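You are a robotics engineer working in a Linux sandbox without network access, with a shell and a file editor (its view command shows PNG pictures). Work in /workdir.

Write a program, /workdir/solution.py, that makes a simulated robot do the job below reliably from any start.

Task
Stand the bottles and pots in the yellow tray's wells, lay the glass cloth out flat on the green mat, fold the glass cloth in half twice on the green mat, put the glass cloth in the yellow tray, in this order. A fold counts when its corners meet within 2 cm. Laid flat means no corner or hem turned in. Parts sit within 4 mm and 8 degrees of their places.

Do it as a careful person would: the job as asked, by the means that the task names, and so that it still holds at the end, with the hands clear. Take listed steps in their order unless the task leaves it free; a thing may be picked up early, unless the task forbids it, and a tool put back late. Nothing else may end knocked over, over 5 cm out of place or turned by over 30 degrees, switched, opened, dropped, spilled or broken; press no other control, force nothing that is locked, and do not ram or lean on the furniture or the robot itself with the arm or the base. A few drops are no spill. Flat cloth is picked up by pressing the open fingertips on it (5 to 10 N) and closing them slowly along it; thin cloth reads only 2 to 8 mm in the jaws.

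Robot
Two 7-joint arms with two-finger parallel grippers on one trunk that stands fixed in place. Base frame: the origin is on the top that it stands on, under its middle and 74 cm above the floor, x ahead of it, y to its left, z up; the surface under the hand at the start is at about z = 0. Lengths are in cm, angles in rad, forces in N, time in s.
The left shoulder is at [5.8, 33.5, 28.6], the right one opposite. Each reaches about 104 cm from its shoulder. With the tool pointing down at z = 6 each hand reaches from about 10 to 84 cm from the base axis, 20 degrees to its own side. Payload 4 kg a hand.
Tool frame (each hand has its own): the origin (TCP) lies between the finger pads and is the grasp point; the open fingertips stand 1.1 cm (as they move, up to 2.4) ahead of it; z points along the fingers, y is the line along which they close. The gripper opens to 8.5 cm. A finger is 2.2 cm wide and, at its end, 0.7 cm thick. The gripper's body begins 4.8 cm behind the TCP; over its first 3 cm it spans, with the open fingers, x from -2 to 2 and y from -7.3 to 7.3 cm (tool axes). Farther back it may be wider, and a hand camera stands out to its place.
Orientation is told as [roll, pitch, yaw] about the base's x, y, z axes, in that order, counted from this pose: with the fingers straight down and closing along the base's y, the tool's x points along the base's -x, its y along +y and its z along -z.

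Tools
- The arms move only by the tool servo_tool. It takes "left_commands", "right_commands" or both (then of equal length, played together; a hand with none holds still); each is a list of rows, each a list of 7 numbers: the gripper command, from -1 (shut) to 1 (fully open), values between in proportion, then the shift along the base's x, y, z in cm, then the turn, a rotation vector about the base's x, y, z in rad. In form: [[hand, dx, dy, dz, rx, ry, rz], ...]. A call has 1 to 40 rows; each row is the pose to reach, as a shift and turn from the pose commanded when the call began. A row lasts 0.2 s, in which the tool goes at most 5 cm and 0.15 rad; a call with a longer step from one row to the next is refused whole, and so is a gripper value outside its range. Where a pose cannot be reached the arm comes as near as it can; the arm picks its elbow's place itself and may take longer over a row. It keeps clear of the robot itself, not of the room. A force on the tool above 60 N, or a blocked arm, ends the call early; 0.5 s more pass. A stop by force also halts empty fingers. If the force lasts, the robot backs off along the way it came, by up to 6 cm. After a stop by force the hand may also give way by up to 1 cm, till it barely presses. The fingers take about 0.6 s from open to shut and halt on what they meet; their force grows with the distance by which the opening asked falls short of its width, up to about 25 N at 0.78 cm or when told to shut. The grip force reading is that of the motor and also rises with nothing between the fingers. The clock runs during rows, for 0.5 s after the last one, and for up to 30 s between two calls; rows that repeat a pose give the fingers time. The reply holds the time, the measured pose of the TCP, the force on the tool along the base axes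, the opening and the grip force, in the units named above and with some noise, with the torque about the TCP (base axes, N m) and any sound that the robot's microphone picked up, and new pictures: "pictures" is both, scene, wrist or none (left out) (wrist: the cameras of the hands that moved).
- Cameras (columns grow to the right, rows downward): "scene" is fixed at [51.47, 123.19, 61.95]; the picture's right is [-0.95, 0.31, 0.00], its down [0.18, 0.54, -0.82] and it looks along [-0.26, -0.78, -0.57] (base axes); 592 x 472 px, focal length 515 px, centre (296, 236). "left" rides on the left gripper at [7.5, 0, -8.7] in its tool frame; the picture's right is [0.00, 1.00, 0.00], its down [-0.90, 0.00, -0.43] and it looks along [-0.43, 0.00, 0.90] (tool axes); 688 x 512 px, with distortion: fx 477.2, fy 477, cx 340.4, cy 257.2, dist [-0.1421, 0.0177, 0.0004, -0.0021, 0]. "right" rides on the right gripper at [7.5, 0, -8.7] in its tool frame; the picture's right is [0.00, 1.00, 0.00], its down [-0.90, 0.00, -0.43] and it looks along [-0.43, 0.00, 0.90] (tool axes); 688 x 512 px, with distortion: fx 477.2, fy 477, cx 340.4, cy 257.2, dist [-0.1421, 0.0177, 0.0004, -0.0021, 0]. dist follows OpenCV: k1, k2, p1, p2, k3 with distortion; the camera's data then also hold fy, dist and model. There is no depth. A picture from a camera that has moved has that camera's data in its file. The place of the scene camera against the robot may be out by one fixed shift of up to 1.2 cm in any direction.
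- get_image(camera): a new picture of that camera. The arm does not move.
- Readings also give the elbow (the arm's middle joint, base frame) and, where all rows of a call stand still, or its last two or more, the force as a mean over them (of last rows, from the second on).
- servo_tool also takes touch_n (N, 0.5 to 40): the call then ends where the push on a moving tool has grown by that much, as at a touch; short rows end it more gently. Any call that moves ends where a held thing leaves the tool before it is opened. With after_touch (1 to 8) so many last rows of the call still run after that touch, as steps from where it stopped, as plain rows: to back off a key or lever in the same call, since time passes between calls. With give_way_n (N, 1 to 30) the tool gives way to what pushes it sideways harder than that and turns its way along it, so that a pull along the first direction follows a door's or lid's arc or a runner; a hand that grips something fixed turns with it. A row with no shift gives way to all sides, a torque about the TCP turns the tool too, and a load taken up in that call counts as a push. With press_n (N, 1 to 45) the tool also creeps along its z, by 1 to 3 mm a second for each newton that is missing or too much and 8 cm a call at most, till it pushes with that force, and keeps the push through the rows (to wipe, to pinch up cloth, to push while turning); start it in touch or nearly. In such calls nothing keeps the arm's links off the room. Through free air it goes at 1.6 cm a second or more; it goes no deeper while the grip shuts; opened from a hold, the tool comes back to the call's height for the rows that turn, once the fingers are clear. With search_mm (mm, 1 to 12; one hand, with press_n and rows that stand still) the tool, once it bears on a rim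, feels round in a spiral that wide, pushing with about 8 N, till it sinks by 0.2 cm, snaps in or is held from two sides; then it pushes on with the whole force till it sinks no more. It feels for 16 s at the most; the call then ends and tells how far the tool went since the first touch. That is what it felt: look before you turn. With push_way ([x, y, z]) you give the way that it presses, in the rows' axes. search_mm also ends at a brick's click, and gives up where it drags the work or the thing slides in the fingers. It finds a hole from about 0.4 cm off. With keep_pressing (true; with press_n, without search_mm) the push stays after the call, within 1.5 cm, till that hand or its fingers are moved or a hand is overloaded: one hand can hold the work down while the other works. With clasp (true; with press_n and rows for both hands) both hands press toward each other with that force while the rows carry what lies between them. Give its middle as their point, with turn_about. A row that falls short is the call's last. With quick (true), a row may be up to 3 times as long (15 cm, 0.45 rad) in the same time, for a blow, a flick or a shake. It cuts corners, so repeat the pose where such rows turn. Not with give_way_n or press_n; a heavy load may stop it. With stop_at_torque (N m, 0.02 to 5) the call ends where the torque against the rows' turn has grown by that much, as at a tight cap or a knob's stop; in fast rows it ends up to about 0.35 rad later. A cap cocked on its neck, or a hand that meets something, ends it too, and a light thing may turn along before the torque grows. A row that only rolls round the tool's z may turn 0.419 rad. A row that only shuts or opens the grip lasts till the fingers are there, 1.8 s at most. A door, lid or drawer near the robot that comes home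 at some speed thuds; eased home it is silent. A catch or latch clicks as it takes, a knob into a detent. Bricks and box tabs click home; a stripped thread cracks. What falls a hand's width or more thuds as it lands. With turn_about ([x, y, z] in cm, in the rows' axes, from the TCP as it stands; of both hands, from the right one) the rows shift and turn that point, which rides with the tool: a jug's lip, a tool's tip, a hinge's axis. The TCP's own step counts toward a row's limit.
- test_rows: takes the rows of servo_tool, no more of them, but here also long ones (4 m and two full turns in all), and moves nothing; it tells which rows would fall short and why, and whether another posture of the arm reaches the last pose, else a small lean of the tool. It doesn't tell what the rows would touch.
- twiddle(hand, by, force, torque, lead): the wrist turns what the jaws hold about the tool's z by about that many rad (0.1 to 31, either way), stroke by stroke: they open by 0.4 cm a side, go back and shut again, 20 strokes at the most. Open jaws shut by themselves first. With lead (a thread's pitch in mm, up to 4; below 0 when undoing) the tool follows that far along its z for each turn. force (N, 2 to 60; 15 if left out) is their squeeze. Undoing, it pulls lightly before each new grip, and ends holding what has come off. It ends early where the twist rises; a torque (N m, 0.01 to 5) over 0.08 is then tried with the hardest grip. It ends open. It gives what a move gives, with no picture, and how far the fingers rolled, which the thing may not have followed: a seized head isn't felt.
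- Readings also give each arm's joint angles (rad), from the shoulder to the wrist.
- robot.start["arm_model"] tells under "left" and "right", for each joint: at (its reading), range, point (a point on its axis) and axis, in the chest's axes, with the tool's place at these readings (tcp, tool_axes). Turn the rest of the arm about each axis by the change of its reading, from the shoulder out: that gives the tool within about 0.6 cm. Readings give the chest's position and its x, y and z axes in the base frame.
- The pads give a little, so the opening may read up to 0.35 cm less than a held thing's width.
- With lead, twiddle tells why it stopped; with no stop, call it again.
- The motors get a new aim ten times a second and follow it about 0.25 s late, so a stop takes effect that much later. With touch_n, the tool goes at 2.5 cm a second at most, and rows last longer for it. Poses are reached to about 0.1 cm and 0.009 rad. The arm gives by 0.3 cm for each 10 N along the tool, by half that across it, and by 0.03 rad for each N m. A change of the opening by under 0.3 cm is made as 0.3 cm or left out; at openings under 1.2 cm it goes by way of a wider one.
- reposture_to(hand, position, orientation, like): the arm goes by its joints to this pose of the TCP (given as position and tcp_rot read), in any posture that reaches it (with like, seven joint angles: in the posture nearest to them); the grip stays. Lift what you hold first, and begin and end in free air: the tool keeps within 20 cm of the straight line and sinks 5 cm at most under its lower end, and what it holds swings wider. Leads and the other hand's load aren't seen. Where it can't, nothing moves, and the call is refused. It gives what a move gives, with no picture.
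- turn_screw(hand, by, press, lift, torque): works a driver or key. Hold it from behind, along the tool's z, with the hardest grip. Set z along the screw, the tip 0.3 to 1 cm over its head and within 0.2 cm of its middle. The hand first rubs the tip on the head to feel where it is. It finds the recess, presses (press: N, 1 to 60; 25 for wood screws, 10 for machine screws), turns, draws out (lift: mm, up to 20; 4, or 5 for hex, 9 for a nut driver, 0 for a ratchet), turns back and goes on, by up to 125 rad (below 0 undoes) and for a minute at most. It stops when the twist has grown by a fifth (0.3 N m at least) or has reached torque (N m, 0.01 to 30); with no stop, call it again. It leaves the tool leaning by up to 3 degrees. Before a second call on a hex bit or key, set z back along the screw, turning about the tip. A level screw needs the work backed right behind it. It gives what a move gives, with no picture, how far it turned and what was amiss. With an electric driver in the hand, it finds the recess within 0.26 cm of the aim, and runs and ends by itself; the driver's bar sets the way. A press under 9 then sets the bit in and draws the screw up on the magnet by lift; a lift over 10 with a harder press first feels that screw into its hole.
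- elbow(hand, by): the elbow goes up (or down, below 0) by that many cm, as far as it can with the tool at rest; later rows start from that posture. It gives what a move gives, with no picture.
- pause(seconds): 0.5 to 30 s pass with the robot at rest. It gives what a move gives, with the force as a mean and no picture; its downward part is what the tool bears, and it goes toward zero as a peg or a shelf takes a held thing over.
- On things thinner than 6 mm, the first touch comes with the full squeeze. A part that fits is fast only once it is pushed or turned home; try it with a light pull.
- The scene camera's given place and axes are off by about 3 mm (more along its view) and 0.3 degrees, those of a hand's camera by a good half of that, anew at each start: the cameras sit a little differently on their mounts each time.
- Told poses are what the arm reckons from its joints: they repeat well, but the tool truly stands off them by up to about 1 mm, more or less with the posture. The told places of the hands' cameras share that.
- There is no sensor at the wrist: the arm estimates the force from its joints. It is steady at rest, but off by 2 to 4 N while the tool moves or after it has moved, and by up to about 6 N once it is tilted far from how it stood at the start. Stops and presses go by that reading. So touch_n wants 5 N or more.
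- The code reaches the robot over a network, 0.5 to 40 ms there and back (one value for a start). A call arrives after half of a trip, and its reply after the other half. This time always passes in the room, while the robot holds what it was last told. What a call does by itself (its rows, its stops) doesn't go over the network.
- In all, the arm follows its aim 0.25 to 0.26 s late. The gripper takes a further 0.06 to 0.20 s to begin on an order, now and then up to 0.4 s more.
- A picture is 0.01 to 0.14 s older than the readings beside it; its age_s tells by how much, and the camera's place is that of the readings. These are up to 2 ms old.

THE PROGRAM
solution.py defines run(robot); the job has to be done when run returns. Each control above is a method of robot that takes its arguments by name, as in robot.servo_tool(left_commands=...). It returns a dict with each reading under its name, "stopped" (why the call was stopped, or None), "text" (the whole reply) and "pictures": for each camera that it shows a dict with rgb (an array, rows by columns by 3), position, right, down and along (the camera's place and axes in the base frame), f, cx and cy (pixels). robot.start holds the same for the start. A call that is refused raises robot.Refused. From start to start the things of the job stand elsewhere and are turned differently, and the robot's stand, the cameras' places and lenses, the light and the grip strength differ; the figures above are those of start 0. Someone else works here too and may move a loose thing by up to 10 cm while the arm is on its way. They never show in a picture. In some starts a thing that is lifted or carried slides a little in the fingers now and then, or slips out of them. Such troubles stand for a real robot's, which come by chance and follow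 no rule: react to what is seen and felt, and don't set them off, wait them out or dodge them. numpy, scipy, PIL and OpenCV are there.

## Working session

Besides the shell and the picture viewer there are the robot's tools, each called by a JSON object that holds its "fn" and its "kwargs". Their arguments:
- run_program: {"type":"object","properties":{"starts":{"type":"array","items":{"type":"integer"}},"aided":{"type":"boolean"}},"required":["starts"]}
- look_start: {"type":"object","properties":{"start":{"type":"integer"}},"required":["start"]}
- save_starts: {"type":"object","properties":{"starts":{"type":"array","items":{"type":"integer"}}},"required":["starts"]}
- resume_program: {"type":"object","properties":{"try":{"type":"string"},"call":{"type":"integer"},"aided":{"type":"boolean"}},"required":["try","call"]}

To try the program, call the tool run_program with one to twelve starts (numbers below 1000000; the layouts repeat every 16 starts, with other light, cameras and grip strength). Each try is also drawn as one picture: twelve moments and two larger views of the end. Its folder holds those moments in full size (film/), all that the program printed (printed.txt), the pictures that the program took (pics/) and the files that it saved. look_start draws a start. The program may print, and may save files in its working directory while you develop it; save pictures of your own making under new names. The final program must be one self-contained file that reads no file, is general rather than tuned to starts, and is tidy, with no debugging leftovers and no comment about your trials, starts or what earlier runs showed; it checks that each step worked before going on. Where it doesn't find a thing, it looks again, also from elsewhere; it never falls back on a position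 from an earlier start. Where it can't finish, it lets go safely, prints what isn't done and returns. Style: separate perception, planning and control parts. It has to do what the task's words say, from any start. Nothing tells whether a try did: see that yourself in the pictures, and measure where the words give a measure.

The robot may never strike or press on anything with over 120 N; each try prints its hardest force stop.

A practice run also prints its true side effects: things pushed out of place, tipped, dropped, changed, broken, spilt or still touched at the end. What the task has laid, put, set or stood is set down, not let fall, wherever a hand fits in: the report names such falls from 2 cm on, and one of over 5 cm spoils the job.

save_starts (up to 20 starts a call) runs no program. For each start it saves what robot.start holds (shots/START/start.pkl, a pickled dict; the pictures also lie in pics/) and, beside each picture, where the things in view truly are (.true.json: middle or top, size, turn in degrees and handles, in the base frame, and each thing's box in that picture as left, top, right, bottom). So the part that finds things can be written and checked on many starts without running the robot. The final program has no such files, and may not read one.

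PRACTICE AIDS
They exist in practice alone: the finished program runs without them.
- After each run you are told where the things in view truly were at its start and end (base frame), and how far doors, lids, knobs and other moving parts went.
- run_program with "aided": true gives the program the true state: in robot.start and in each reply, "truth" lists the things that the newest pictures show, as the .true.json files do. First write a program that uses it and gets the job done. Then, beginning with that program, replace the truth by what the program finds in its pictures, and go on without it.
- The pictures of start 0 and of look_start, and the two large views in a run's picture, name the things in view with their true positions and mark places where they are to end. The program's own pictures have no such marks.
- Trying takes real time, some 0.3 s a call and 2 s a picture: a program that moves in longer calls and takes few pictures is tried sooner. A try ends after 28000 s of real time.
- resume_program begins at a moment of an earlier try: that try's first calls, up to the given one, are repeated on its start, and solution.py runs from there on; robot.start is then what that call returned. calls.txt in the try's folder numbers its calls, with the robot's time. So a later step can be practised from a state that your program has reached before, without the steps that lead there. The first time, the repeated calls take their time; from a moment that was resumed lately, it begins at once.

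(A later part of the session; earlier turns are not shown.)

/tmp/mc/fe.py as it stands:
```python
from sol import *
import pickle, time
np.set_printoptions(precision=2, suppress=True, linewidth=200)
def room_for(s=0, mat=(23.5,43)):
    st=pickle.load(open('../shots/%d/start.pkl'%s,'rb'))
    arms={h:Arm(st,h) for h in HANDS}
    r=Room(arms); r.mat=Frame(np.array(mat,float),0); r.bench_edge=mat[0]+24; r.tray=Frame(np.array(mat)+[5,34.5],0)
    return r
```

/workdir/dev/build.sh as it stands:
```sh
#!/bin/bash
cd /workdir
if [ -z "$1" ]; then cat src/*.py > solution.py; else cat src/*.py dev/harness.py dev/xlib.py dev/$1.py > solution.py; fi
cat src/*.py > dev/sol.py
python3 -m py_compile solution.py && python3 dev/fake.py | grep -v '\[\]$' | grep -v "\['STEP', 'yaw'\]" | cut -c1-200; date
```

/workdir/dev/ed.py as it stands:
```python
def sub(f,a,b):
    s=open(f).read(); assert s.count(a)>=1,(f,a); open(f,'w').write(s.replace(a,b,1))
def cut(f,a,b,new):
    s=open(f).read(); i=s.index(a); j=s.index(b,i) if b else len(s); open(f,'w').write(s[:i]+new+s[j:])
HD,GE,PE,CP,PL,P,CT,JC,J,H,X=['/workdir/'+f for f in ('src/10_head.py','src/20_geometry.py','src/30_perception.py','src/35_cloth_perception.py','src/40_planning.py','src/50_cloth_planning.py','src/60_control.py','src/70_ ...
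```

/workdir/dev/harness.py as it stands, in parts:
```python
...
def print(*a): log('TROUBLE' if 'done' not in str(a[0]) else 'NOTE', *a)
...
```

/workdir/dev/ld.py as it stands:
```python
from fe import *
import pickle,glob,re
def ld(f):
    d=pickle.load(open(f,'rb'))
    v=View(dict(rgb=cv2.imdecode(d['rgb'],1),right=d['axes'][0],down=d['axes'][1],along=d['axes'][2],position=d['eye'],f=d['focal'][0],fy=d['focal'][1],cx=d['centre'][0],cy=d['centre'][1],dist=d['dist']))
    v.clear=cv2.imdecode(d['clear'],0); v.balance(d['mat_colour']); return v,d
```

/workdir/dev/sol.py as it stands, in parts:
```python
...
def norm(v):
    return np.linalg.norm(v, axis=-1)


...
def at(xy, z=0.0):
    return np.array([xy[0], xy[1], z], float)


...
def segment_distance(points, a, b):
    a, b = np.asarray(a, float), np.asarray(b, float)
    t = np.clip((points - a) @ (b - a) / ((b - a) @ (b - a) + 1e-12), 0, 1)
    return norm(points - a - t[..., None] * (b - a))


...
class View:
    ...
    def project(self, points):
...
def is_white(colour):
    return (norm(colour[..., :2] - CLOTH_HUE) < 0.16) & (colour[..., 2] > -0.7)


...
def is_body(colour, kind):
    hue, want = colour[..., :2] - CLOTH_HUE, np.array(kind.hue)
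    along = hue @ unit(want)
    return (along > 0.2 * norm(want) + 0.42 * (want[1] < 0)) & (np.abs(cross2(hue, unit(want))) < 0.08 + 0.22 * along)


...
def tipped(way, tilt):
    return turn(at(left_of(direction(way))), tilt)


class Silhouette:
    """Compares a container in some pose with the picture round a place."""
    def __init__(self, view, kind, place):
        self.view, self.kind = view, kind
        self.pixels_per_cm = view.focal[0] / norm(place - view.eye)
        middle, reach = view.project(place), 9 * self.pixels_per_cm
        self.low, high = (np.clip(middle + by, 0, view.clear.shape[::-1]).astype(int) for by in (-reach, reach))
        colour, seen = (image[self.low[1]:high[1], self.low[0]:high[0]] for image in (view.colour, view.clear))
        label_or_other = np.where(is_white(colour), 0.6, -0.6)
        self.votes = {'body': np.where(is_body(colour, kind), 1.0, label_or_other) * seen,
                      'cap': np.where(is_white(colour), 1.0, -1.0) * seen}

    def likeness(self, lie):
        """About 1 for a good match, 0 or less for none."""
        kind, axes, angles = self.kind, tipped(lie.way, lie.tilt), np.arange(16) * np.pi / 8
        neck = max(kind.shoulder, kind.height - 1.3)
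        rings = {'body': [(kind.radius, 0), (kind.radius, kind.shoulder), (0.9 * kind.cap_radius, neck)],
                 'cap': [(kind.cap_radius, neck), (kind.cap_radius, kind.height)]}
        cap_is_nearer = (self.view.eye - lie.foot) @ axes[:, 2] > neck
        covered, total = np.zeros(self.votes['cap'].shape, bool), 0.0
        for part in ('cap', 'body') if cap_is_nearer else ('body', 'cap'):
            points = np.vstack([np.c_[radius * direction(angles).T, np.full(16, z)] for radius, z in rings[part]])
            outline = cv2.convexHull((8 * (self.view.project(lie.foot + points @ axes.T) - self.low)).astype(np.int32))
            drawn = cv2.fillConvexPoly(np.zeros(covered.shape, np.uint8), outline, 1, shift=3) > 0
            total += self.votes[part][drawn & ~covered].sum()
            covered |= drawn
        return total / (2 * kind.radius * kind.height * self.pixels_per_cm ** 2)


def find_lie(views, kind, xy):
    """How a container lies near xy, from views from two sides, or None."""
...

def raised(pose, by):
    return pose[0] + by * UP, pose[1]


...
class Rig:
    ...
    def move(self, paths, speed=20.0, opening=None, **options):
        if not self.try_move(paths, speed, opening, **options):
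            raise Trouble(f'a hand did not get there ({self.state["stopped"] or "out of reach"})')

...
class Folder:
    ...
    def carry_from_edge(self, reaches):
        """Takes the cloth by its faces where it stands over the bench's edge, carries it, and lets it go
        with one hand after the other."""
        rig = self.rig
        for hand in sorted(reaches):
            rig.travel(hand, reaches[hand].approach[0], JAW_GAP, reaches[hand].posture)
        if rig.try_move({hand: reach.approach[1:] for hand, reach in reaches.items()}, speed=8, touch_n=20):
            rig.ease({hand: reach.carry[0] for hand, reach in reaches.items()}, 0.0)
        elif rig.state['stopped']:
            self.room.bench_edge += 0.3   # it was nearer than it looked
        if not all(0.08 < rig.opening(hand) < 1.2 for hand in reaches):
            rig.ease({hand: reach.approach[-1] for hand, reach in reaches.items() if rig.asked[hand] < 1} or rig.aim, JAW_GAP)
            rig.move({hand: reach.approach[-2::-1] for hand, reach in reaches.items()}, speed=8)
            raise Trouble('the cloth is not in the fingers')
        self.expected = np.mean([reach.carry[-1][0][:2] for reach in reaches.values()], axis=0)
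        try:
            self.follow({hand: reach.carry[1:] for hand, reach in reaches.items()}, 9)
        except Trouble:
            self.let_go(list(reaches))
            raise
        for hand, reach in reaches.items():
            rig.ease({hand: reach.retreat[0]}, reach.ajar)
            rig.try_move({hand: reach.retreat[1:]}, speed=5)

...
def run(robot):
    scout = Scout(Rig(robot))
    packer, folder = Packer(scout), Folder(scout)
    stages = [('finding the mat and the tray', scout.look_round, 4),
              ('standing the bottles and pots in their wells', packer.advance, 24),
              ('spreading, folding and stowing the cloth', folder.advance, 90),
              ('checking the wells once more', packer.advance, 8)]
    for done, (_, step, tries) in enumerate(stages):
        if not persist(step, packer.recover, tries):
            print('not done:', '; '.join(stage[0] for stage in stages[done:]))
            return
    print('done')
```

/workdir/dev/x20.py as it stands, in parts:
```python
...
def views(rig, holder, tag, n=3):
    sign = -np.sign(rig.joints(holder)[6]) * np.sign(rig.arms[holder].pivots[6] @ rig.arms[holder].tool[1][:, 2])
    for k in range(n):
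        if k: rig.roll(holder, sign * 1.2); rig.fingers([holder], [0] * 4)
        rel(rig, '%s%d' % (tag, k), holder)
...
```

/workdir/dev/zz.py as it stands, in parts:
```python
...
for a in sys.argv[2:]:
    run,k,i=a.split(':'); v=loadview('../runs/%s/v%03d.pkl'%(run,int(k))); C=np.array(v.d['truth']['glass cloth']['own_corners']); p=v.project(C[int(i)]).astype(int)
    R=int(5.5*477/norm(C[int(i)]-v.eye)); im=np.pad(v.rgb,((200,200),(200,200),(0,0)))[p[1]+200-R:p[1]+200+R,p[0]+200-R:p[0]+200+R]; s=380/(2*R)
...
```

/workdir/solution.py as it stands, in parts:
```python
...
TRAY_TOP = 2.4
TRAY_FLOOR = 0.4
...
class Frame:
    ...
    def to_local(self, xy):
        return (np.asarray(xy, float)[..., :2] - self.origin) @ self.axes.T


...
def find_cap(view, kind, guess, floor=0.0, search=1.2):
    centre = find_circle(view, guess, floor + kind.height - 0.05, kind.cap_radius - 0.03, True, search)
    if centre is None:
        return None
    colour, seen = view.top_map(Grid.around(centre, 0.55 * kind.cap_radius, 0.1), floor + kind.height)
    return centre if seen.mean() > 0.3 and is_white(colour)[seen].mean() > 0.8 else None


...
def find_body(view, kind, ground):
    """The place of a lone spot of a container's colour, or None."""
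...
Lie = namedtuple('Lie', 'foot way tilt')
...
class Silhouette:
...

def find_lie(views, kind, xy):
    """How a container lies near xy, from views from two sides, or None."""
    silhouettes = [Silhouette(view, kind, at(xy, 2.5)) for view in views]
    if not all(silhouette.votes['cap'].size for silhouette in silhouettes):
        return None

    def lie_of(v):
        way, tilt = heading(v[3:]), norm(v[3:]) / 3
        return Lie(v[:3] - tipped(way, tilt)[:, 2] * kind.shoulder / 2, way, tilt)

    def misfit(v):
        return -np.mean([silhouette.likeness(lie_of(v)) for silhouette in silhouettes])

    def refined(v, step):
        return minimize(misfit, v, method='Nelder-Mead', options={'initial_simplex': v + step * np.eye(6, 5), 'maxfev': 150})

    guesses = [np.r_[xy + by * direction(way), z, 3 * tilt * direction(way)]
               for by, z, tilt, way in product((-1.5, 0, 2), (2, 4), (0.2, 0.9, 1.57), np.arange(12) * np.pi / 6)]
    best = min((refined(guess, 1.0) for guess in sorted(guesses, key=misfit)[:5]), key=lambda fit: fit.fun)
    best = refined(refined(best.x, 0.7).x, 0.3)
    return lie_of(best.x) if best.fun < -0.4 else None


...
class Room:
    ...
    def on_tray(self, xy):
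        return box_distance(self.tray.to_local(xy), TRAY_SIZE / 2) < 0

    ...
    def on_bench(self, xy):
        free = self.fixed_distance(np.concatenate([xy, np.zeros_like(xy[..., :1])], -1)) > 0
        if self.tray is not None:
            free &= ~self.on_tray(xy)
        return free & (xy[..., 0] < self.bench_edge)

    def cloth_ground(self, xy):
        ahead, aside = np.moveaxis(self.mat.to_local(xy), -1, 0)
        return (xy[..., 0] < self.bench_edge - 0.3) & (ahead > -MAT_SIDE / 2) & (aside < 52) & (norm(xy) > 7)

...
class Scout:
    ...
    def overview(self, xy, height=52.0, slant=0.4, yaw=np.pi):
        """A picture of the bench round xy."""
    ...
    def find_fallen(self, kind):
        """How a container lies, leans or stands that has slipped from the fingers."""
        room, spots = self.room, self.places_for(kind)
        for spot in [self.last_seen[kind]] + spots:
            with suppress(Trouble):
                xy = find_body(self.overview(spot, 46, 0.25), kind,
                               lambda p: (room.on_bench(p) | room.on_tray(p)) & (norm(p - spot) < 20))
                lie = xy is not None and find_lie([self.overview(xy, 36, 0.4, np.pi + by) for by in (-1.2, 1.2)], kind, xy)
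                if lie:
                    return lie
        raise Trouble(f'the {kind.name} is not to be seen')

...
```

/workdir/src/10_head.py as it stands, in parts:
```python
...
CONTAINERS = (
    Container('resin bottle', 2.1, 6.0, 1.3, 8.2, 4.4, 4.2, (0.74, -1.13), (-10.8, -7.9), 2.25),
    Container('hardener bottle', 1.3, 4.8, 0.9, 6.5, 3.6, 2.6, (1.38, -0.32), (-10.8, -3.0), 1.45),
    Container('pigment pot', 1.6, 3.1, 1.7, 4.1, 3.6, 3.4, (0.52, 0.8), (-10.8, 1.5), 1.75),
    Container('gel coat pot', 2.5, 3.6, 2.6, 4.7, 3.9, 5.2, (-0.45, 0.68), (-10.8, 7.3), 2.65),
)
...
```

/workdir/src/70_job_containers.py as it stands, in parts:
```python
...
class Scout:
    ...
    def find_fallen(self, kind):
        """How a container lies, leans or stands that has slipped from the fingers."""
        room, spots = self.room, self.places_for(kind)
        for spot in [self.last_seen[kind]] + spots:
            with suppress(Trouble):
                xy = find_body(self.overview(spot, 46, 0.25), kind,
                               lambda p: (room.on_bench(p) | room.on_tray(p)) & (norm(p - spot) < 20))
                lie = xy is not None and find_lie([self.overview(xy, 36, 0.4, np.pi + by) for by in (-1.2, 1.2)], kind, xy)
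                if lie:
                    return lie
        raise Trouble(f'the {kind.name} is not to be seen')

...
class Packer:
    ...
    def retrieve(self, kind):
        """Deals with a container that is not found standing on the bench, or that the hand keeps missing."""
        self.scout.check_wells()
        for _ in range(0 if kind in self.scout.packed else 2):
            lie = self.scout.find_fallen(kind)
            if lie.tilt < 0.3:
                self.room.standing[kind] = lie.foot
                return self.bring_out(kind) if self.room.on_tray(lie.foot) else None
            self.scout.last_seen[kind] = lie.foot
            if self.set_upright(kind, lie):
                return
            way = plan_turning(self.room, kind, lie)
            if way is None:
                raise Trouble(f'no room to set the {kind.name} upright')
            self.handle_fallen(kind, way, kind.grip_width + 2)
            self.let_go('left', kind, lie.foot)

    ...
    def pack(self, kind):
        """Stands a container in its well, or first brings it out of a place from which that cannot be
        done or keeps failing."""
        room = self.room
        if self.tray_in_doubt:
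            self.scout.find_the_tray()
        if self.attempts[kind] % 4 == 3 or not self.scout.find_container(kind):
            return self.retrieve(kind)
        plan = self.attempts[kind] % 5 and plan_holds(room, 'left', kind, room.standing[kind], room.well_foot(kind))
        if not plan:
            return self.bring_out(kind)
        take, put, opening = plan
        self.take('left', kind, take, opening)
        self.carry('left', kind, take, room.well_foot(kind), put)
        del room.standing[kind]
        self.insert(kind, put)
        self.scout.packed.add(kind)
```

```bash
cd /workdir/dev; cat > /tmp/p.py <<'E'
from ed import *
sub(J, '''            rig.move({hand: reach.approach[-2::-1] for hand, reach in reaches.items()}, speed=8)
''', '''            leg = min(leg_at(reach.approach, rig.aim[hand][0]) for hand, reach in reaches.items())
            rig.move({hand: reach.approach[leg::-1] for hand, reach in reaches.items()}, speed=8)
''')
sub(PL, '''def raised(pose, by):''', '''def leg_at(poses, position):
    """The number of the leg of a way that a position lies on."""
    return int(np.argmin([segment_distance(position, a[0], b[0]) for a, b in zip(poses, poses[1:])]))


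def raised(pose, by):''')
sub(JC, 'self.attempts[kind] % 4 == 3', 'self.attempts[kind] % 3 == 0')
sub(JC, 'lie.tilt < 0.3:', 'lie.tilt < 0.35:')
sub('/workdir/src/90_run.py', 'packer.advance, 24)', 'packer.advance, 36)')
E
PYTHONPATH=.:$PYTHONPATH python3 /tmp/p.py; ./build.sh; python3 - <<'E'
from sol import *
p=[(np.array(x,float),None) for x in ((0,0,20),(0,0,-3),(6,0,-3),(6,0,2))]
print([leg_at(p,np.array(x,float)) for x in ((0,0,1.6),(3,0,-3),(6,0,2))])
E
sed -n '/^class Packer/,$p' ../src/70_job_containers.py | sed -n '95,200p'; grep -n "J *=\|JC *=" ed.py
```

```text
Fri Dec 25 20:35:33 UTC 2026
[0, 1, 2]
            if self.rig.aim[hand][0][2] < 12:
                self.rig.try_move({hand: [backed(self.rig.aim[hand], 6)]}, speed=10)
            self.rig.rise(hand)

    def bring_out(self, kind):
        """Moves a container out of a tight place, with whichever hand gets at it."""
        foot = self.room.standing[kind]
        spots = self.scout.bare_spots(self.room.mat.to_base((5, -18 if foot[1] < self.room.mat.origin[1] else 12)))
        spots = [spot for spot in spots if 24 < norm(spot[:2] - self.rig.arms['left'].base) < 60]
        for hand in HANDS[::-1]:
            for spot in [spot for spot in spots if norm(spot[:2] - self.rig.arms[hand].base) < 68][:2]:
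                plan = plan_holds(self.room, hand, kind, foot, spot)
                if plan is not None:
                    take, put, opening = plan
                    if hand == 'right':
                        self.scout.park('left')
                    self.take(hand, kind, take, opening)
                    self.carry(hand, kind, take, spot, put)
                    return self.set_down(hand, kind, holding_pose(kind, spot, put))
        raise Trouble(f'no room to take the {kind.name}')

    def handle_fallen(self, kind, way, opening):
        """Grips a fallen container at the first pose, and takes it through the others."""
        rig = self.rig
        rig.travel('left', backed(way[0], 11), opening)
        rig.move({'left': [backed(way[0], 4)]})
        rig.try_move({'left': way[:1]}, speed=10, touch_n=8)
        self.grip('left', kind, way[0])
        self.taken[2].extend(way[1:])
        rig.move({'left': way[1:]}, speed=10)

    def set_upright(self, kind, lie):
        """Turns a fallen container upright and stands it on a bare spot. Tells whether there was room for that."""
        room, base = self.room, self.rig.arms['left'].base
        spots = [spot for spot in self.scout.bare_spots(lie.foot[:2]) if 24 < norm(spot[:2] - base) < 60]
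        for take, opening in islice(plan_righting(room, kind, lie), 6):
            way, foot = righting_way(room, kind, lie, take)
            for spot in spots[:9:3]:
                put = best_hold(room, 'left', kind, spot, take.lean, kind.grip_width + 1.2, 2.0)
                if put and plan_carry(room, 'left', kind, foot, take, spot, put[1]):
                    self.handle_fallen(kind, way, opening)
                    room.standing[kind] = foot
                    self.carry('left', kind, take, spot, put[1])
                    self.set_down('left', kind, holding_pose(kind, spot, put[1]))
                    return True
        return False

    def retrieve(self, kind):
        """Deals with a container that is not found standing on the bench, or that the hand keeps missing."""
        self.scout.check_wells()
        for _ in range(0 if kind in self.scout.packed else 2):
            lie = self.scout.find_fallen(kind)
            if lie.tilt < 0.35:
                self.room.standing[kind] = lie.foot
                return self.bring_out(kind) if self.room.on_tray(lie.foot) else None
            self.scout.last_seen[kind] = lie.foot
            if self.set_upright(kind, lie):
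                return
            way = plan_turning(self.room, kind, lie)
            if way is None:
                raise Trouble(f'no room to set the {kind.name} upright')
            self.handle_fallen(kind, way, kind.grip_width + 2)
            self.let_go('left', kind, lie.foot)

    def advance(self):
        """Works on the next container that is not in its well. Tells whether all are seen to be in."""
        if len(self.scout.packed) == len(CONTAINERS):
            self.scout.check_wells()
            return len(self.scout.packed) == len(CONTAINERS)
        kind = min((kind for kind in CONTAINERS if kind not in self.scout.packed), key=self.attempts.get)
        self.attempts[kind] += 1
        self.pack(kind)
        return False

    def pack(self, kind):
        """Stands a container in its well, or first brings it out of a place from which that cannot be
        done or keeps failing."""
        room = self.room
        if self.tray_in_doubt:
            self.scout.find_the_tray()
        if self.attempts[kind] % 3 == 0 or not self.scout.find_container(kind):
            return self.retrieve(kind)
        plan = self.attempts[kind] % 5 and plan_holds(room, 'left', kind, room.standing[kind], room.well_foot(kind))
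        if not plan:
            return self.bring_out(kind)
        take, put, opening = plan
        self.take('left', kind, take, opening)
        self.carry('left', kind, take, room.well_foot(kind), put)
        del room.standing[kind]
        self.insert(kind, put)
        self.scout.packed.add(kind)
```

```bash
cd /workdir/dev; cat > /tmp/p.py <<'E'
from ed import *
sub(PE, '''        label_or_other = np.where(is_white(colour), 0.6, -0.6)
        self.votes = {'body': np.where(is_body(colour, kind), 1.0, label_or_other) * seen,
                      'cap': np.where(is_white(colour), 1.0, -1.0) * seen}
''', '''        label_or_other = np.where(is_white(colour), 0.6, -0.6)
        self.votes = {'body': np.where(is_body(colour, kind), 1.0, label_or_other) * seen,
                      'cap': np.where(is_white(colour), 1.0, -1.0) * seen,
                      'around': -1.0 * is_body(colour, kind) * seen}
''')
sub(PE, '''        return total / (2 * kind.radius''', '''        around = cv2.dilate(covered.astype(np.uint8), np.ones((int(2.5 * self.pixels_per_cm),) * 2)) > 0
        total += self.votes['around'][around & ~covered].sum()
        return total / (2 * kind.radius''')
sub(JC, '''        for spot in [self.last_seen[kind]] + spots:
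''', '''        for spot in [self.last_seen[kind]] + spots[:4]:
''')
E
PYTHONPATH=.:$PYTHONPATH python3 /tmp/p.py; ./build.sh; cat > /tmp/q.py <<'E'
from ld import *
from e7 import mk
def rep(views,kind,xy,t):
    t0=time.time(); lie=find_lie(views,kind,xy)
    print(kind.name[:7], lie and (lie.foot+tipped(lie.way,lie.tilt)[:,2]*kind.height/2, round(np.degrees(lie.way)), round(np.degrees(lie.tilt)), [float(round(Silhouette(v,kind,at(xy,2.5)).likeness(lie),2)) for v in views]), t and (t['centre'],t['tilt']), 'base %.0f'%norm(views[0].eye-views[1].eye), '%.1fs'%(time.time()-t0))
for run,kind,ks in (('073_start64',CONTAINERS[3],(4,5)),('074_start56',CONTAINERS[0],(4,5)),('074_start56',CONTAINERS[0],(8,9))):
    vs=[ld('../runs/%s/v%03d.pkl'%(run,k)) for k in ks]; t=vs[0][1]['truth'][kind.name]
    rep([v for v,d in vs],kind,np.array(t['centre'][:2])+1,t)
    for other in CONTAINERS:
        t=vs[0][1]['truth'][other.name]
        if other is not kind and all((v.project(np.array(t['centre']))>40).all() and (v.project(np.array(t['centre']))<[650,470]).all() for v,d in vs): rep([v for v,d in vs],other,np.array(t['centre'][:2])+.7,t)
print('upright')
for run in ('071_start59','071_start60','071_start65','071_start68'):
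    vs=[ld('../runs/%s/v%03d.pkl'%(run,k)) for k in range(1,20)]
    for kind in CONTAINERS:
        ok=[]
        for v,d in vs:
            t=d['truth'].get(kind.name)
            if t and v.eye[2]>40 and t['centre'][2]<kind.height/2+.35:
                p=v.project(np.array(t['centre']))
                if (p>50).all() and (p<[640,460]).all() and v.clear[int(p[1]),int(p[0])]: ok.append((v,t))
        pairs=[(norm(a.eye-b.eye),a,b,t) for a,t in ok for b,u in ok if t['centre']==u['centre']]
        if pairs and max(p[0] for p in pairs)>15:
            _,a,b,t=max(pairs,key=lambda p:p[0]); rep([a,b],kind,np.array(t['centre'][:2])+.7,t)
print('false')
a,b=[ld('../runs/071_start64/v%03d.pkl'%k)[0] for k in (29,32)]
for xy in ((40.1,-25.3),(35.6,-10.8),(30,-14)): rep([a,b],CONTAINERS[3],np.array(xy),None)
E
PYTHONPATH=.:$PYTHONPATH python3 /tmp/q.py
```

```text
gel coa (array([18.88, 84.54,  3.97]), -16, 55, [1.17, 1.12]) ([19.1, 84.6, 3.8], 49) base 28 3.7s
resin b None ([17.8, 69.6, 4.5], 0) base 28 2.1s
hardene None ([18.1, 74.5, 3.7], 0) base 28 1.9s
pigment (array([20.17, 84.12,  4.53]), 138, 14, [1.03, 1.15]) ([18.2, 79.0, 2.5], 0) base 28 2.0s
resin b (array([30.18, 32.06,  2.42]), 164, 88, [0.65, 0.53]) ([30.1, 32.2, 2.4], 90) base 28 2.1s
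resin b (array([31.59, 32.91,  2.62]), 96, 98, [0.68, 0.51]) ([31.5, 33.0, 2.4], 90) base 28 2.0s
upright
hardene (array([-2.05, 63.21,  6.01]), -130, 24, [0.69, 0.67]) ([2.0, 65.3, 3.3], 0) base 15 1.5s
pigment (array([17.82, -5.41,  2.47]), 29, 3, [0.87, 0.97]) ([17.8, -5.2, 2.1], 0) base 17 1.5s
gel coa (array([ 8.2 , 75.21,  2.43]), 122, 3, [1.04, 1.01]) ([8.0, 75.4, 2.4], 0) base 15 1.5s
resin b None ([16.7, 8.4, 4.1], 0) base 31 1.6s
hardene None ([10.3, 73.5, 3.3], 0) base 16 1.4s
gel coa (array([ 3.04, 74.31,  2.89]), 139, 5, [1.27, 1.09]) ([2.8, 74.5, 2.4], 0) base 16 1.9s
resin b None ([14.8, 6.8, 4.1], 0) base 36 2.6s
pigment (array([15.45,  0.22,  2.55]), 95, 3, [1.09, 0.85]) ([15.4, 0.3, 2.1], 0) base 36 2.3s
resin b (array([23.41,  7.11,  3.66]), -28, 65, [0.74, 0.41]) ([20.3, 8.0, 4.1], 1) base 31 1.9s
pigment (array([15.04, 17.15,  2.53]), 169, 5, [0.76, 0.93]) ([14.9, 17.2, 2.1], 0) base 31 1.8s
false
gel coa (array([ 39.89, -26.51,   2.13]), -98, 112, [0.96, 0.28]) None base 17 1.5s
gel coa (array([ 34.71, -10.25,   3.48]), 108, 147, [0.78, 0.4]) None base 17 2.3s
gel coa (array([ 27.14, -10.23,   1.4 ]), 95, 113, [0.63, 0.41]) None base 17 2.5s
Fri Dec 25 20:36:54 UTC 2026
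```

```bash
cd /workdir/dev; cat > /tmp/p.py <<'E'
from ed import *
sub(PE, '''def find_lie(views, kind, xy):
    """How a container lies near xy, from views from two sides, or None."""
''', '''def find_upright(views, kind, xy):
    """The lie of a container near xy whose cap shows level and in the same place from two sides, or None."""
    for floor in (TRAY_FLOOR / 2, TRAY_TOP):
        caps = [find_cap(view, kind, xy, floor, 3.5) for view in views]
        if all(cap is not None for cap in caps) and norm(caps[0] - caps[1]) < 0.6:
            return Lie(at(np.mean(caps, axis=0), floor), 0.0, 0.0)
    return None


def find_lie(views, kind, xy):
    """How a fallen container lies near xy, from views from two sides, or None."""
''')
sub(PE, '''    return lie_of(best.x) if best.fun < -0.4 else None
''', '''    lie = lie_of(best.x)
    matches = min(silhouette.likeness(lie) for silhouette in silhouettes) > 0.35
    return lie if matches and norm(best.x[:2] - xy) < 4 and best.x[2] > kind.radius - 0.8 and lie.tilt < 2.1 else None
''')
sub(PL, '''    def cloth_ground(self, xy):''', '''    def landing_ground(self, xy):
        """Where a container can come to lie that slips on its way to the tray."""
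        return (self.on_bench(xy) | self.on_tray(xy)) & (self.mat.to_local(xy)[..., 1] > -47)

    def cloth_ground(self, xy):''')
cut(JC, '''                xy = find_body(self.overview(spot, 46, 0.25), kind,''', '''                if lie:
''', '''                xy = find_body(self.overview(spot, 46, 0.35), kind, lambda p: room.landing_ground(p) & (norm(p - spot) < 20))
                views = [] if xy is None else [self.overview(xy, 36, 0.4, np.pi + by) for by in (-1.2, 1.2)]
                lie = views and (find_upright(views, kind, xy) or find_lie(views, kind, xy))
''')
E
PYTHONPATH=.:$PYTHONPATH python3 /tmp/p.py; ./build.sh; sed -i 's/lie=find_lie(views,kind,xy)/lie=find_upright(views,kind,xy) or find_lie(views,kind,xy)/' /tmp/q.py; PYTHONPATH=.:$PYTHONPATH python3 /tmp/q.py; grep -n "def find_fallen" -A14 ../solution.py
```

```text
gel coa (array([18.88, 84.54,  3.97]), -16, 55, [1.17, 1.12]) ([19.1, 84.6, 3.8], 49) base 28 3.3s
resin b (array([17.53, 69.27,  4.3 ]), 0, 0, [0.39, 0.13]) ([17.8, 69.6, 4.5], 0) base 28 0.2s
hardene (array([17.83, 74.29,  3.45]), 0, 0, [0.09, 0.05]) ([18.1, 74.5, 3.7], 0) base 28 0.2s
pigment (array([17.96, 78.84,  2.25]), 0, 0, [0.55, 0.53]) ([18.2, 79.0, 2.5], 0) base 28 0.2s
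resin b (array([30.18, 32.06,  2.42]), 164, 88, [0.65, 0.53]) ([30.1, 32.2, 2.4], 90) base 28 2.5s
resin b (array([31.59, 32.91,  2.62]), 96, 98, [0.68, 0.51]) ([31.5, 33.0, 2.4], 90) base 28 2.5s
upright
hardene (array([ 2.24, 65.15,  3.45]), 0, 0, [0.25, 0.2]) ([2.0, 65.3, 3.3], 0) base 15 0.1s
pigment (array([17.9 , -5.36,  2.25]), 0, 0, [0.79, 0.92]) ([17.8, -5.2, 2.1], 0) base 17 0.2s
gel coa (array([ 8.27, 75.24,  2.55]), 0, 0, [1.01, 1.0]) ([8.0, 75.4, 2.4], 0) base 15 0.3s
resin b None ([16.7, 8.4, 4.1], 0) base 31 2.8s
hardene (array([10.27, 73.35,  3.45]), 0, 0, [0.44, 0.3]) ([10.3, 73.5, 3.3], 0) base 16 0.2s
gel coa (array([ 2.77, 74.41,  2.55]), 0, 0, [1.19, 1.1]) ([2.8, 74.5, 2.4], 0) base 16 0.4s
resin b None ([14.8, 6.8, 4.1], 0) base 36 3.0s
pigment (array([15.43,  0.36,  2.25]), 0, 0, [1.0, 0.77]) ([15.4, 0.3, 2.1], 0) base 36 0.3s
resin b (array([20.41,  8.07,  4.3 ]), 0, 0, [0.58, 0.3]) ([20.3, 8.0, 4.1], 1) base 31 0.2s
pigment (array([15.04, 17.15,  2.53]), 169, 5, [0.76, 0.93]) ([14.9, 17.2, 2.1], 0) base 31 3.3s
false
gel coa None None base 17 3.6s
gel coa None None base 17 4.1s
gel coa None None base 17 2.5s
1864:    def find_fallen(self, kind):
1865-        """How a container lies, leans or stands that has slipped from the fingers."""
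1866-        room, spots = self.room, self.places_for(kind)
1867-        for spot in [self.last_seen[kind]] + spots[:4]:
1868-            with suppress(Trouble):
1869-                xy = find_body(self.overview(spot, 46, 0.35), kind, lambda p: room.landing_ground(p) & (norm(p - spot) < 20))
1870-                views = [] if xy is None else [self.overview(xy, 36, 0.4, np.pi + by) for by in (-1.2, 1.2)]
1871-                lie = views and (find_upright(views, kind, xy) or find_lie(views, kind, xy))
1872-                if lie:
1873-                    return lie
1874-        raise Trouble(f'the {kind.name} is not to be seen')
1875-
1876-    def bare_spots(self, near):
1877-        return [at(spot, self.room.surface(spot)) for spot in find_bare_spots(self.overview(near), near, self.room.on_bench)]
1878-
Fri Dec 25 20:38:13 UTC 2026
```

```bash
cd /workdir; dev/build.sh; rm -rf old/src_075; cp -r src old/src_075; cp solution.py old/solution_075.py; grep -c "harness\|truth" solution.py; tail -5 solution.py
```

```text
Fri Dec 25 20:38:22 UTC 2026
0
    for done, (_, step, tries) in enumerate(stages):
        if not persist(step, packer.recover, tries):
            print('not done:', '; '.join(stage[0] for stage in stages[done:]))
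            return
    print('done')
```

{"fn": "run_program", "kwargs": {"starts": [71,72,73,74,75,76,77,78,79,80,81,82], "aided": false}}

```text
start 71: the program ran to its end; ended at 1492 s after 678 calls; force stops 0; side effects: none; picture: runs/075_start71/film.png
truly, at the start (base frame, cm): resin bottle middle [16.3, 11.8, 4.1], turned 59.0 degrees; hardener bottle middle [5.5, 68.1, 3.3], turned -22.0 degrees; pigment pot middle [8.4, 2.5, 2.1], turned -38.0 degrees; gel coat pot middle [-1.5, 75.0, 2.4], turned -126.0 degrees; glass cloth middle [33.0, 1.9, 1.8], its own corners [[32.6, -4.1, 0.1], [29.8, 8.6, 0.1], [30.3, 13.4, 4.7], [41.3, -9.7, 0.1]], 26% lying open; green mat top [23.5, 43.0, 0.3], turned -90.0 degrees; yellow tray top [32.1, 77.5, 0.4], turned -90.0 degrees; shackle pack middle [28.5, -15.0, 0.8], turned 5.0 degrees; brown mailer right inner wall middle [32.0, -26.6, 0.2], turned to 0.0 degrees (shut 90.0, open 0.0); yellow tray middle [28.5, 77.5, 1.2], turned 90.0 degrees
truly, at the end (base frame, cm): resin bottle middle [17.8, 70.1, 4.5], turned -167.0 degrees; hardener bottle middle [18.0, 75.1, 3.7], turned -36.0 degrees; pigment pot middle [18.2, 79.6, 2.5], turned 16.0 degrees; gel coat pot middle [18.6, 85.3, 2.8], turned -156.0 degrees; glass cloth middle [32.7, 77.7, 0.8], its own corners [[25.1, 70.3, 1.1], [25.0, 70.4, 0.5], [25.2, 70.2, 0.6], [25.1, 70.4, 0.7]], 26% lying open; green mat top [23.5, 43.0, 0.3], turned -90.0 degrees; yellow tray top [32.5, 77.2, 0.4], turned -93.0 degrees; yellow tray middle [29.0, 77.4, 1.2], turned 87.0 degrees; brown mailer front wall middle [40.5, -46.0, 0.2], turned to 0.0 degrees (shut 90.0, open 0.0); brown mailer middle [32.0, -46.0, 0.2], turned 90.0 degrees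; brown mailer right front ear middle [40.4, -34.6, 0.2], turned to -0.0 degrees (shut 90.0, open 0.0); brown mailer left front ear middle [40.4, -57.4, 0.2], turned to -0.0 degrees (shut 90.0, open 0.0); brown mailer right outer wall middle [32.0, -33.5, 0.2], turned to -0.0 degrees (shut 90.0, open 0.0); brown mailer back wall middle [23.4, -46.0, 0.2], turned to -0.0 degrees (shut 90.0, open 0.0); brown mailer left outer wall middle [32.0, -58.5, 0.2], turned to -0.0 degrees (shut 90.0, open 0.0); brown mailer right wall top middle [32.0, -30.0, 0.2], turned to 0.0 degrees (shut 90.0, open 0.0)
truly, parts that move: brown mailer right inner wall turns from 90 (shut) to 0 (open) degrees: 0 at the start, 0 to 0 on the way, 0 at the end; brown mailer right front ear turns from 90 (shut) to 0 (open) degrees: -0 at the start, -0 to -0 on the way, -0 at the end; brown mailer front wall turns from 90 (shut) to 0 (open) degrees: 0 at the start, 0 to 0 on the way, 0 at the end; brown mailer left front ear turns from 90 (shut) to 0 (open) degrees: -0 at the start, -0 to -0 on the way, -0 at the end; brown mailer lid turns from 90 (shut) to 0 (open) degrees: -0 at the start, -0 to -0 on the way, -0 at the end; brown mailer right outer wall turns from 90 (shut) to 0 (open) degrees: -0 at the start, -0 to -0 on the way, -0 at the end; brown mailer right wall top turns from 90 (shut) to 0 (open) degrees: 0 at the start, 0 to 0 on the way, 0 at the end; brown mailer right back ear turns from 90 (shut) to 0 (open) degrees: 0 at the start, 0 to 0 on the way, 0 at the end
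the cloth is not in the fingers; looking again
done

start 72: the program ran to its end; ended at 1083 s after 505 calls; force stops 0; side effects: none; picture: runs/075_start72/film.png
truly, at the start (base frame, cm): resin bottle middle [11.9, 6.4, 4.1], turned -32.0 degrees; hardener bottle middle [2.3, 62.8, 3.3], turned 168.0 degrees; pigment pot middle [11.1, -7.1, 2.1], turned -35.0 degrees; gel coat pot middle [3.3, 73.3, 2.4], turned 174.0 degrees; glass cloth middle [31.3, -8.6, 2.0], its own corners [[29.1, -13.3, 0.4], [26.6, -1.1, 0.1], [24.0, -1.6, 2.0], [42.7, -14.5, 0.1]], 25% lying open; green mat top [23.5, 33.0, 0.3], turned -90.0 degrees; yellow tray middle [28.5, 67.5, 1.2], turned 90.0 degrees; shackle pack middle [28.5, -25.0, 0.8], turned 5.0 degrees
truly, at the end (base frame, cm): resin bottle middle [18.4, 60.7, 4.5], turned -109.0 degrees; hardener bottle middle [18.6, 65.6, 3.7], turned 152.0 degrees; pigment pot middle [18.7, 70.1, 2.5], turned 85.0 degrees; gel coat pot middle [18.9, 75.8, 2.8], turned 157.0 degrees; glass cloth middle [32.5, 68.3, 0.8], its own corners [[24.7, 61.3, 0.5], [24.5, 61.4, 0.5], [24.5, 61.1, 0.6], [24.9, 61.8, 0.8]], 26% lying open; green mat top [23.5, 33.0, 0.3], turned -90.0 degrees; yellow tray top [33.0, 68.0, 0.4], turned -92.0 degrees; yellow tray middle [29.4, 68.1, 1.2], turned 88.0 degrees; brown mailer right front ear middle [40.4, -44.6, 0.2], turned to -0.0 degrees (shut 90.0, open 0.0); brown mailer right outer wall middle [32.0, -43.5, 0.2], turned to -0.0 degrees (shut 90.0, open 0.0); brown mailer right wall top middle [32.0, -40.0, 0.2], turned to 0.0 degrees (shut 90.0, open 0.0); brown mailer right inner wall middle [32.0, -36.6, 0.2], turned to 0.0 degrees (shut 90.0, open 0.0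); brown mailer front wall middle [40.5, -56.0, 0.2], turned to 0.0 degrees (shut 90.0, open 0.0); brown mailer middle [32.0, -56.0, 0.2], turned 90.0 degrees; brown mailer right back ear middle [23.6, -44.6, 0.2], turned to 0.0 degrees (shut 90.0, open 0.0); brown mailer back wall middle [23.4, -56.0, 0.2], turned to -0.0 degrees (shut 90.0, open 0.0)
truly, parts that move: brown mailer right inner wall turns from 90 (shut) to 0 (open) degrees: 0 at the start, 0 to 0 on the way, 0 at the end; brown mailer right wall top turns from 90 (shut) to 0 (open) degrees: 0 at the start, 0 to 0 on the way, 0 at the end; brown mailer right front ear turns from 90 (shut) to 0 (open) degrees: -0 at the start, -0 to -0 on the way, -0 at the end; brown mailer right outer wall turns from 90 (shut) to 0 (open) degrees: -0 at the start, -0 to -0 on the way, -0 at the end; brown mailer right back ear turns from 90 (shut) to 0 (open) degrees: 0 at the start, 0 to 0 on the way, 0 at the end; brown mailer front wall turns from 90 (shut) to 0 (open) degrees: 0 at the start, 0 to 0 on the way, 0 at the end; brown mailer back wall turns from 90 (shut) to 0 (open) degrees: -0 at the start, -0 to -0 on the way, -0 at the end; brown mailer right lid wing turns from 90 (shut) to 0 (open) degrees: 0 at the start, 0 to 0 on the way, 0 at the end
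the resin bottle did not find its well; looking again
the pigment pot is no longer where it stood; looking again
the resin bottle is not in the hand; looking again
done

start 73: the program ran to its end; ended at 687 s after 315 calls; force stops 0; side effects: none; picture: runs/075_start73/film.png
truly, at the start (base frame, cm): resin bottle middle [19.7, 11.0, 4.1], turned 160.0 degrees; hardener bottle middle [4.2, 72.3, 3.3], turned -115.0 degrees; pigment pot middle [13.6, 3.0, 2.1], turned 119.0 degrees; gel coat pot middle [-2.3, 85.7, 2.4], turned -148.0 degrees; glass cloth middle [31.0, 3.0, 2.1], its own corners [[28.8, -0.8, 1.7], [27.5, 9.9, 0.1], [23.3, 6.0, 2.4], [41.3, -3.6, 0.1]], 23% lying open; green mat top [23.5, 43.0, 0.3], turned -90.0 degrees; yellow tray top [32.1, 77.5, 0.4], turned -90.0 degrees; shackle pack middle [28.5, -15.0, 0.8], turned 5.0 degrees; yellow tray middle [28.5, 77.5, 1.2], turned 90.0 degrees; brown mailer right inner wall middle [32.0, -26.6, 0.2], turned to 0.0 degrees (shut 90.0, open 0.0); brown mailer right outer wall middle [32.0, -33.5, 0.2], turned to -0.0 degrees (shut 90.0, open 0.0); brown mailer right front ear middle [40.4, -34.6, 0.2], turned to -0.0 degrees (shut 90.0, open 0.0)
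truly, at the end (base frame, cm): resin bottle middle [17.8, 69.8, 4.5], turned -66.0 degrees; hardener bottle middle [17.8, 74.7, 3.7], turned -130.0 degrees; pigment pot middle [17.8, 79.2, 2.5], turned -61.0 degrees; gel coat pot middle [17.8, 85.0, 2.8], turned -178.0 degrees; glass cloth middle [32.0, 78.1, 0.7], its own corners [[25.1, 70.2, 0.7], [26.2, 71.6, 1.7], [24.2, 71.2, 0.5], [24.2, 71.1, 1.2]], 26% lying open; green mat top [23.5, 43.0, 0.3], turned -90.0 degrees; yellow tray top [32.2, 77.5, 0.4], turned -90.0 degrees; yellow tray middle [28.6, 77.5, 1.2], turned 90.0 degrees; brown mailer front wall middle [40.5, -46.0, 0.2], turned to 0.0 degrees (shut 90.0, open 0.0); brown mailer middle [32.0, -46.0, 0.2], turned 90.0 degrees; brown mailer right front ear middle [40.4, -34.6, 0.2], turned to -0.0 degrees (shut 90.0, open 0.0); brown mailer left front ear middle [40.4, -57.4, 0.2], turned to -0.0 degrees (shut 90.0, open 0.0); brown mailer right outer wall middle [32.0, -33.5, 0.2], turned to -0.0 degrees (shut 90.0, open 0.0); brown mailer back wall middle [23.4, -46.0, 0.2], turned to -0.0 degrees (shut 90.0, open 0.0); brown mailer left outer wall middle [32.0, -58.5, 0.2], turned to -0.0 degrees (shut 90.0, open 0.0); brown mailer right wall top middle [32.0, -30.0, 0.2], turned to 0.0 degrees (shut 90.0, open 0.0)
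truly, parts that move: brown mailer right inner wall turns from 90 (shut) to 0 (open) degrees: 0 at the start, 0 to 0 on the way, 0 at the end; brown mailer right outer wall turns from 90 (shut) to 0 (open) degrees: -0 at the start, -0 to -0 on the way, -0 at the end; brown mailer right front ear turns from 90 (shut) to 0 (open) degrees: -0 at the start, -0 to -0 on the way, -0 at the end; brown mailer front wall turns from 90 (shut) to 0 (open) degrees: 0 at the start, 0 to 0 on the way, 0 at the end; brown mailer back wall turns from 90 (shut) to 0 (open) degrees: -0 at the start, -0 to -0 on the way, -0 at the end; brown mailer left outer wall turns from 90 (shut) to 0 (open) degrees: -0 at the start, -0 to -0 on the way, -0 at the end; brown mailer right back ear turns from 90 (shut) to 0 (open) degrees: 0 at the start, 0 to 0 on the way, 0 at the end; brown mailer left back ear turns from 90 (shut) to 0 (open) degrees: 0 at the start, 0 to 0 on the way, 0 at the end
the cloth is no longer where it lay; looking again
done

start 74: the program ran to its end; ended at 1332 s after 652 calls; force stops 0; side effects: none; picture: runs/075_start74/film.png
truly, at the start (base frame, cm): resin bottle middle [5.9, 11.5, 4.1], turned -166.0 degrees; hardener bottle middle [2.1, 68.6, 3.3], turned -91.0 degrees; pigment pot middle [8.2, -1.4, 2.1], turned -117.0 degrees; gel coat pot middle [0.6, 76.5, 2.4], turned 42.0 degrees; glass cloth middle [26.4, 0.5, 2.3], its own corners [[24.6, -4.8, 0.5], [25.6, 6.6, 0.1], [19.8, 4.3, 3.9], [36.8, -10.2, 0.1]], 24% lying open; green mat top [18.5, 38.0, 0.3], turned -90.0 degrees; yellow tray top [27.1, 72.5, 0.4], turned -90.0 degrees; yellow tray middle [23.5, 72.5, 1.2], turned 90.0 degrees
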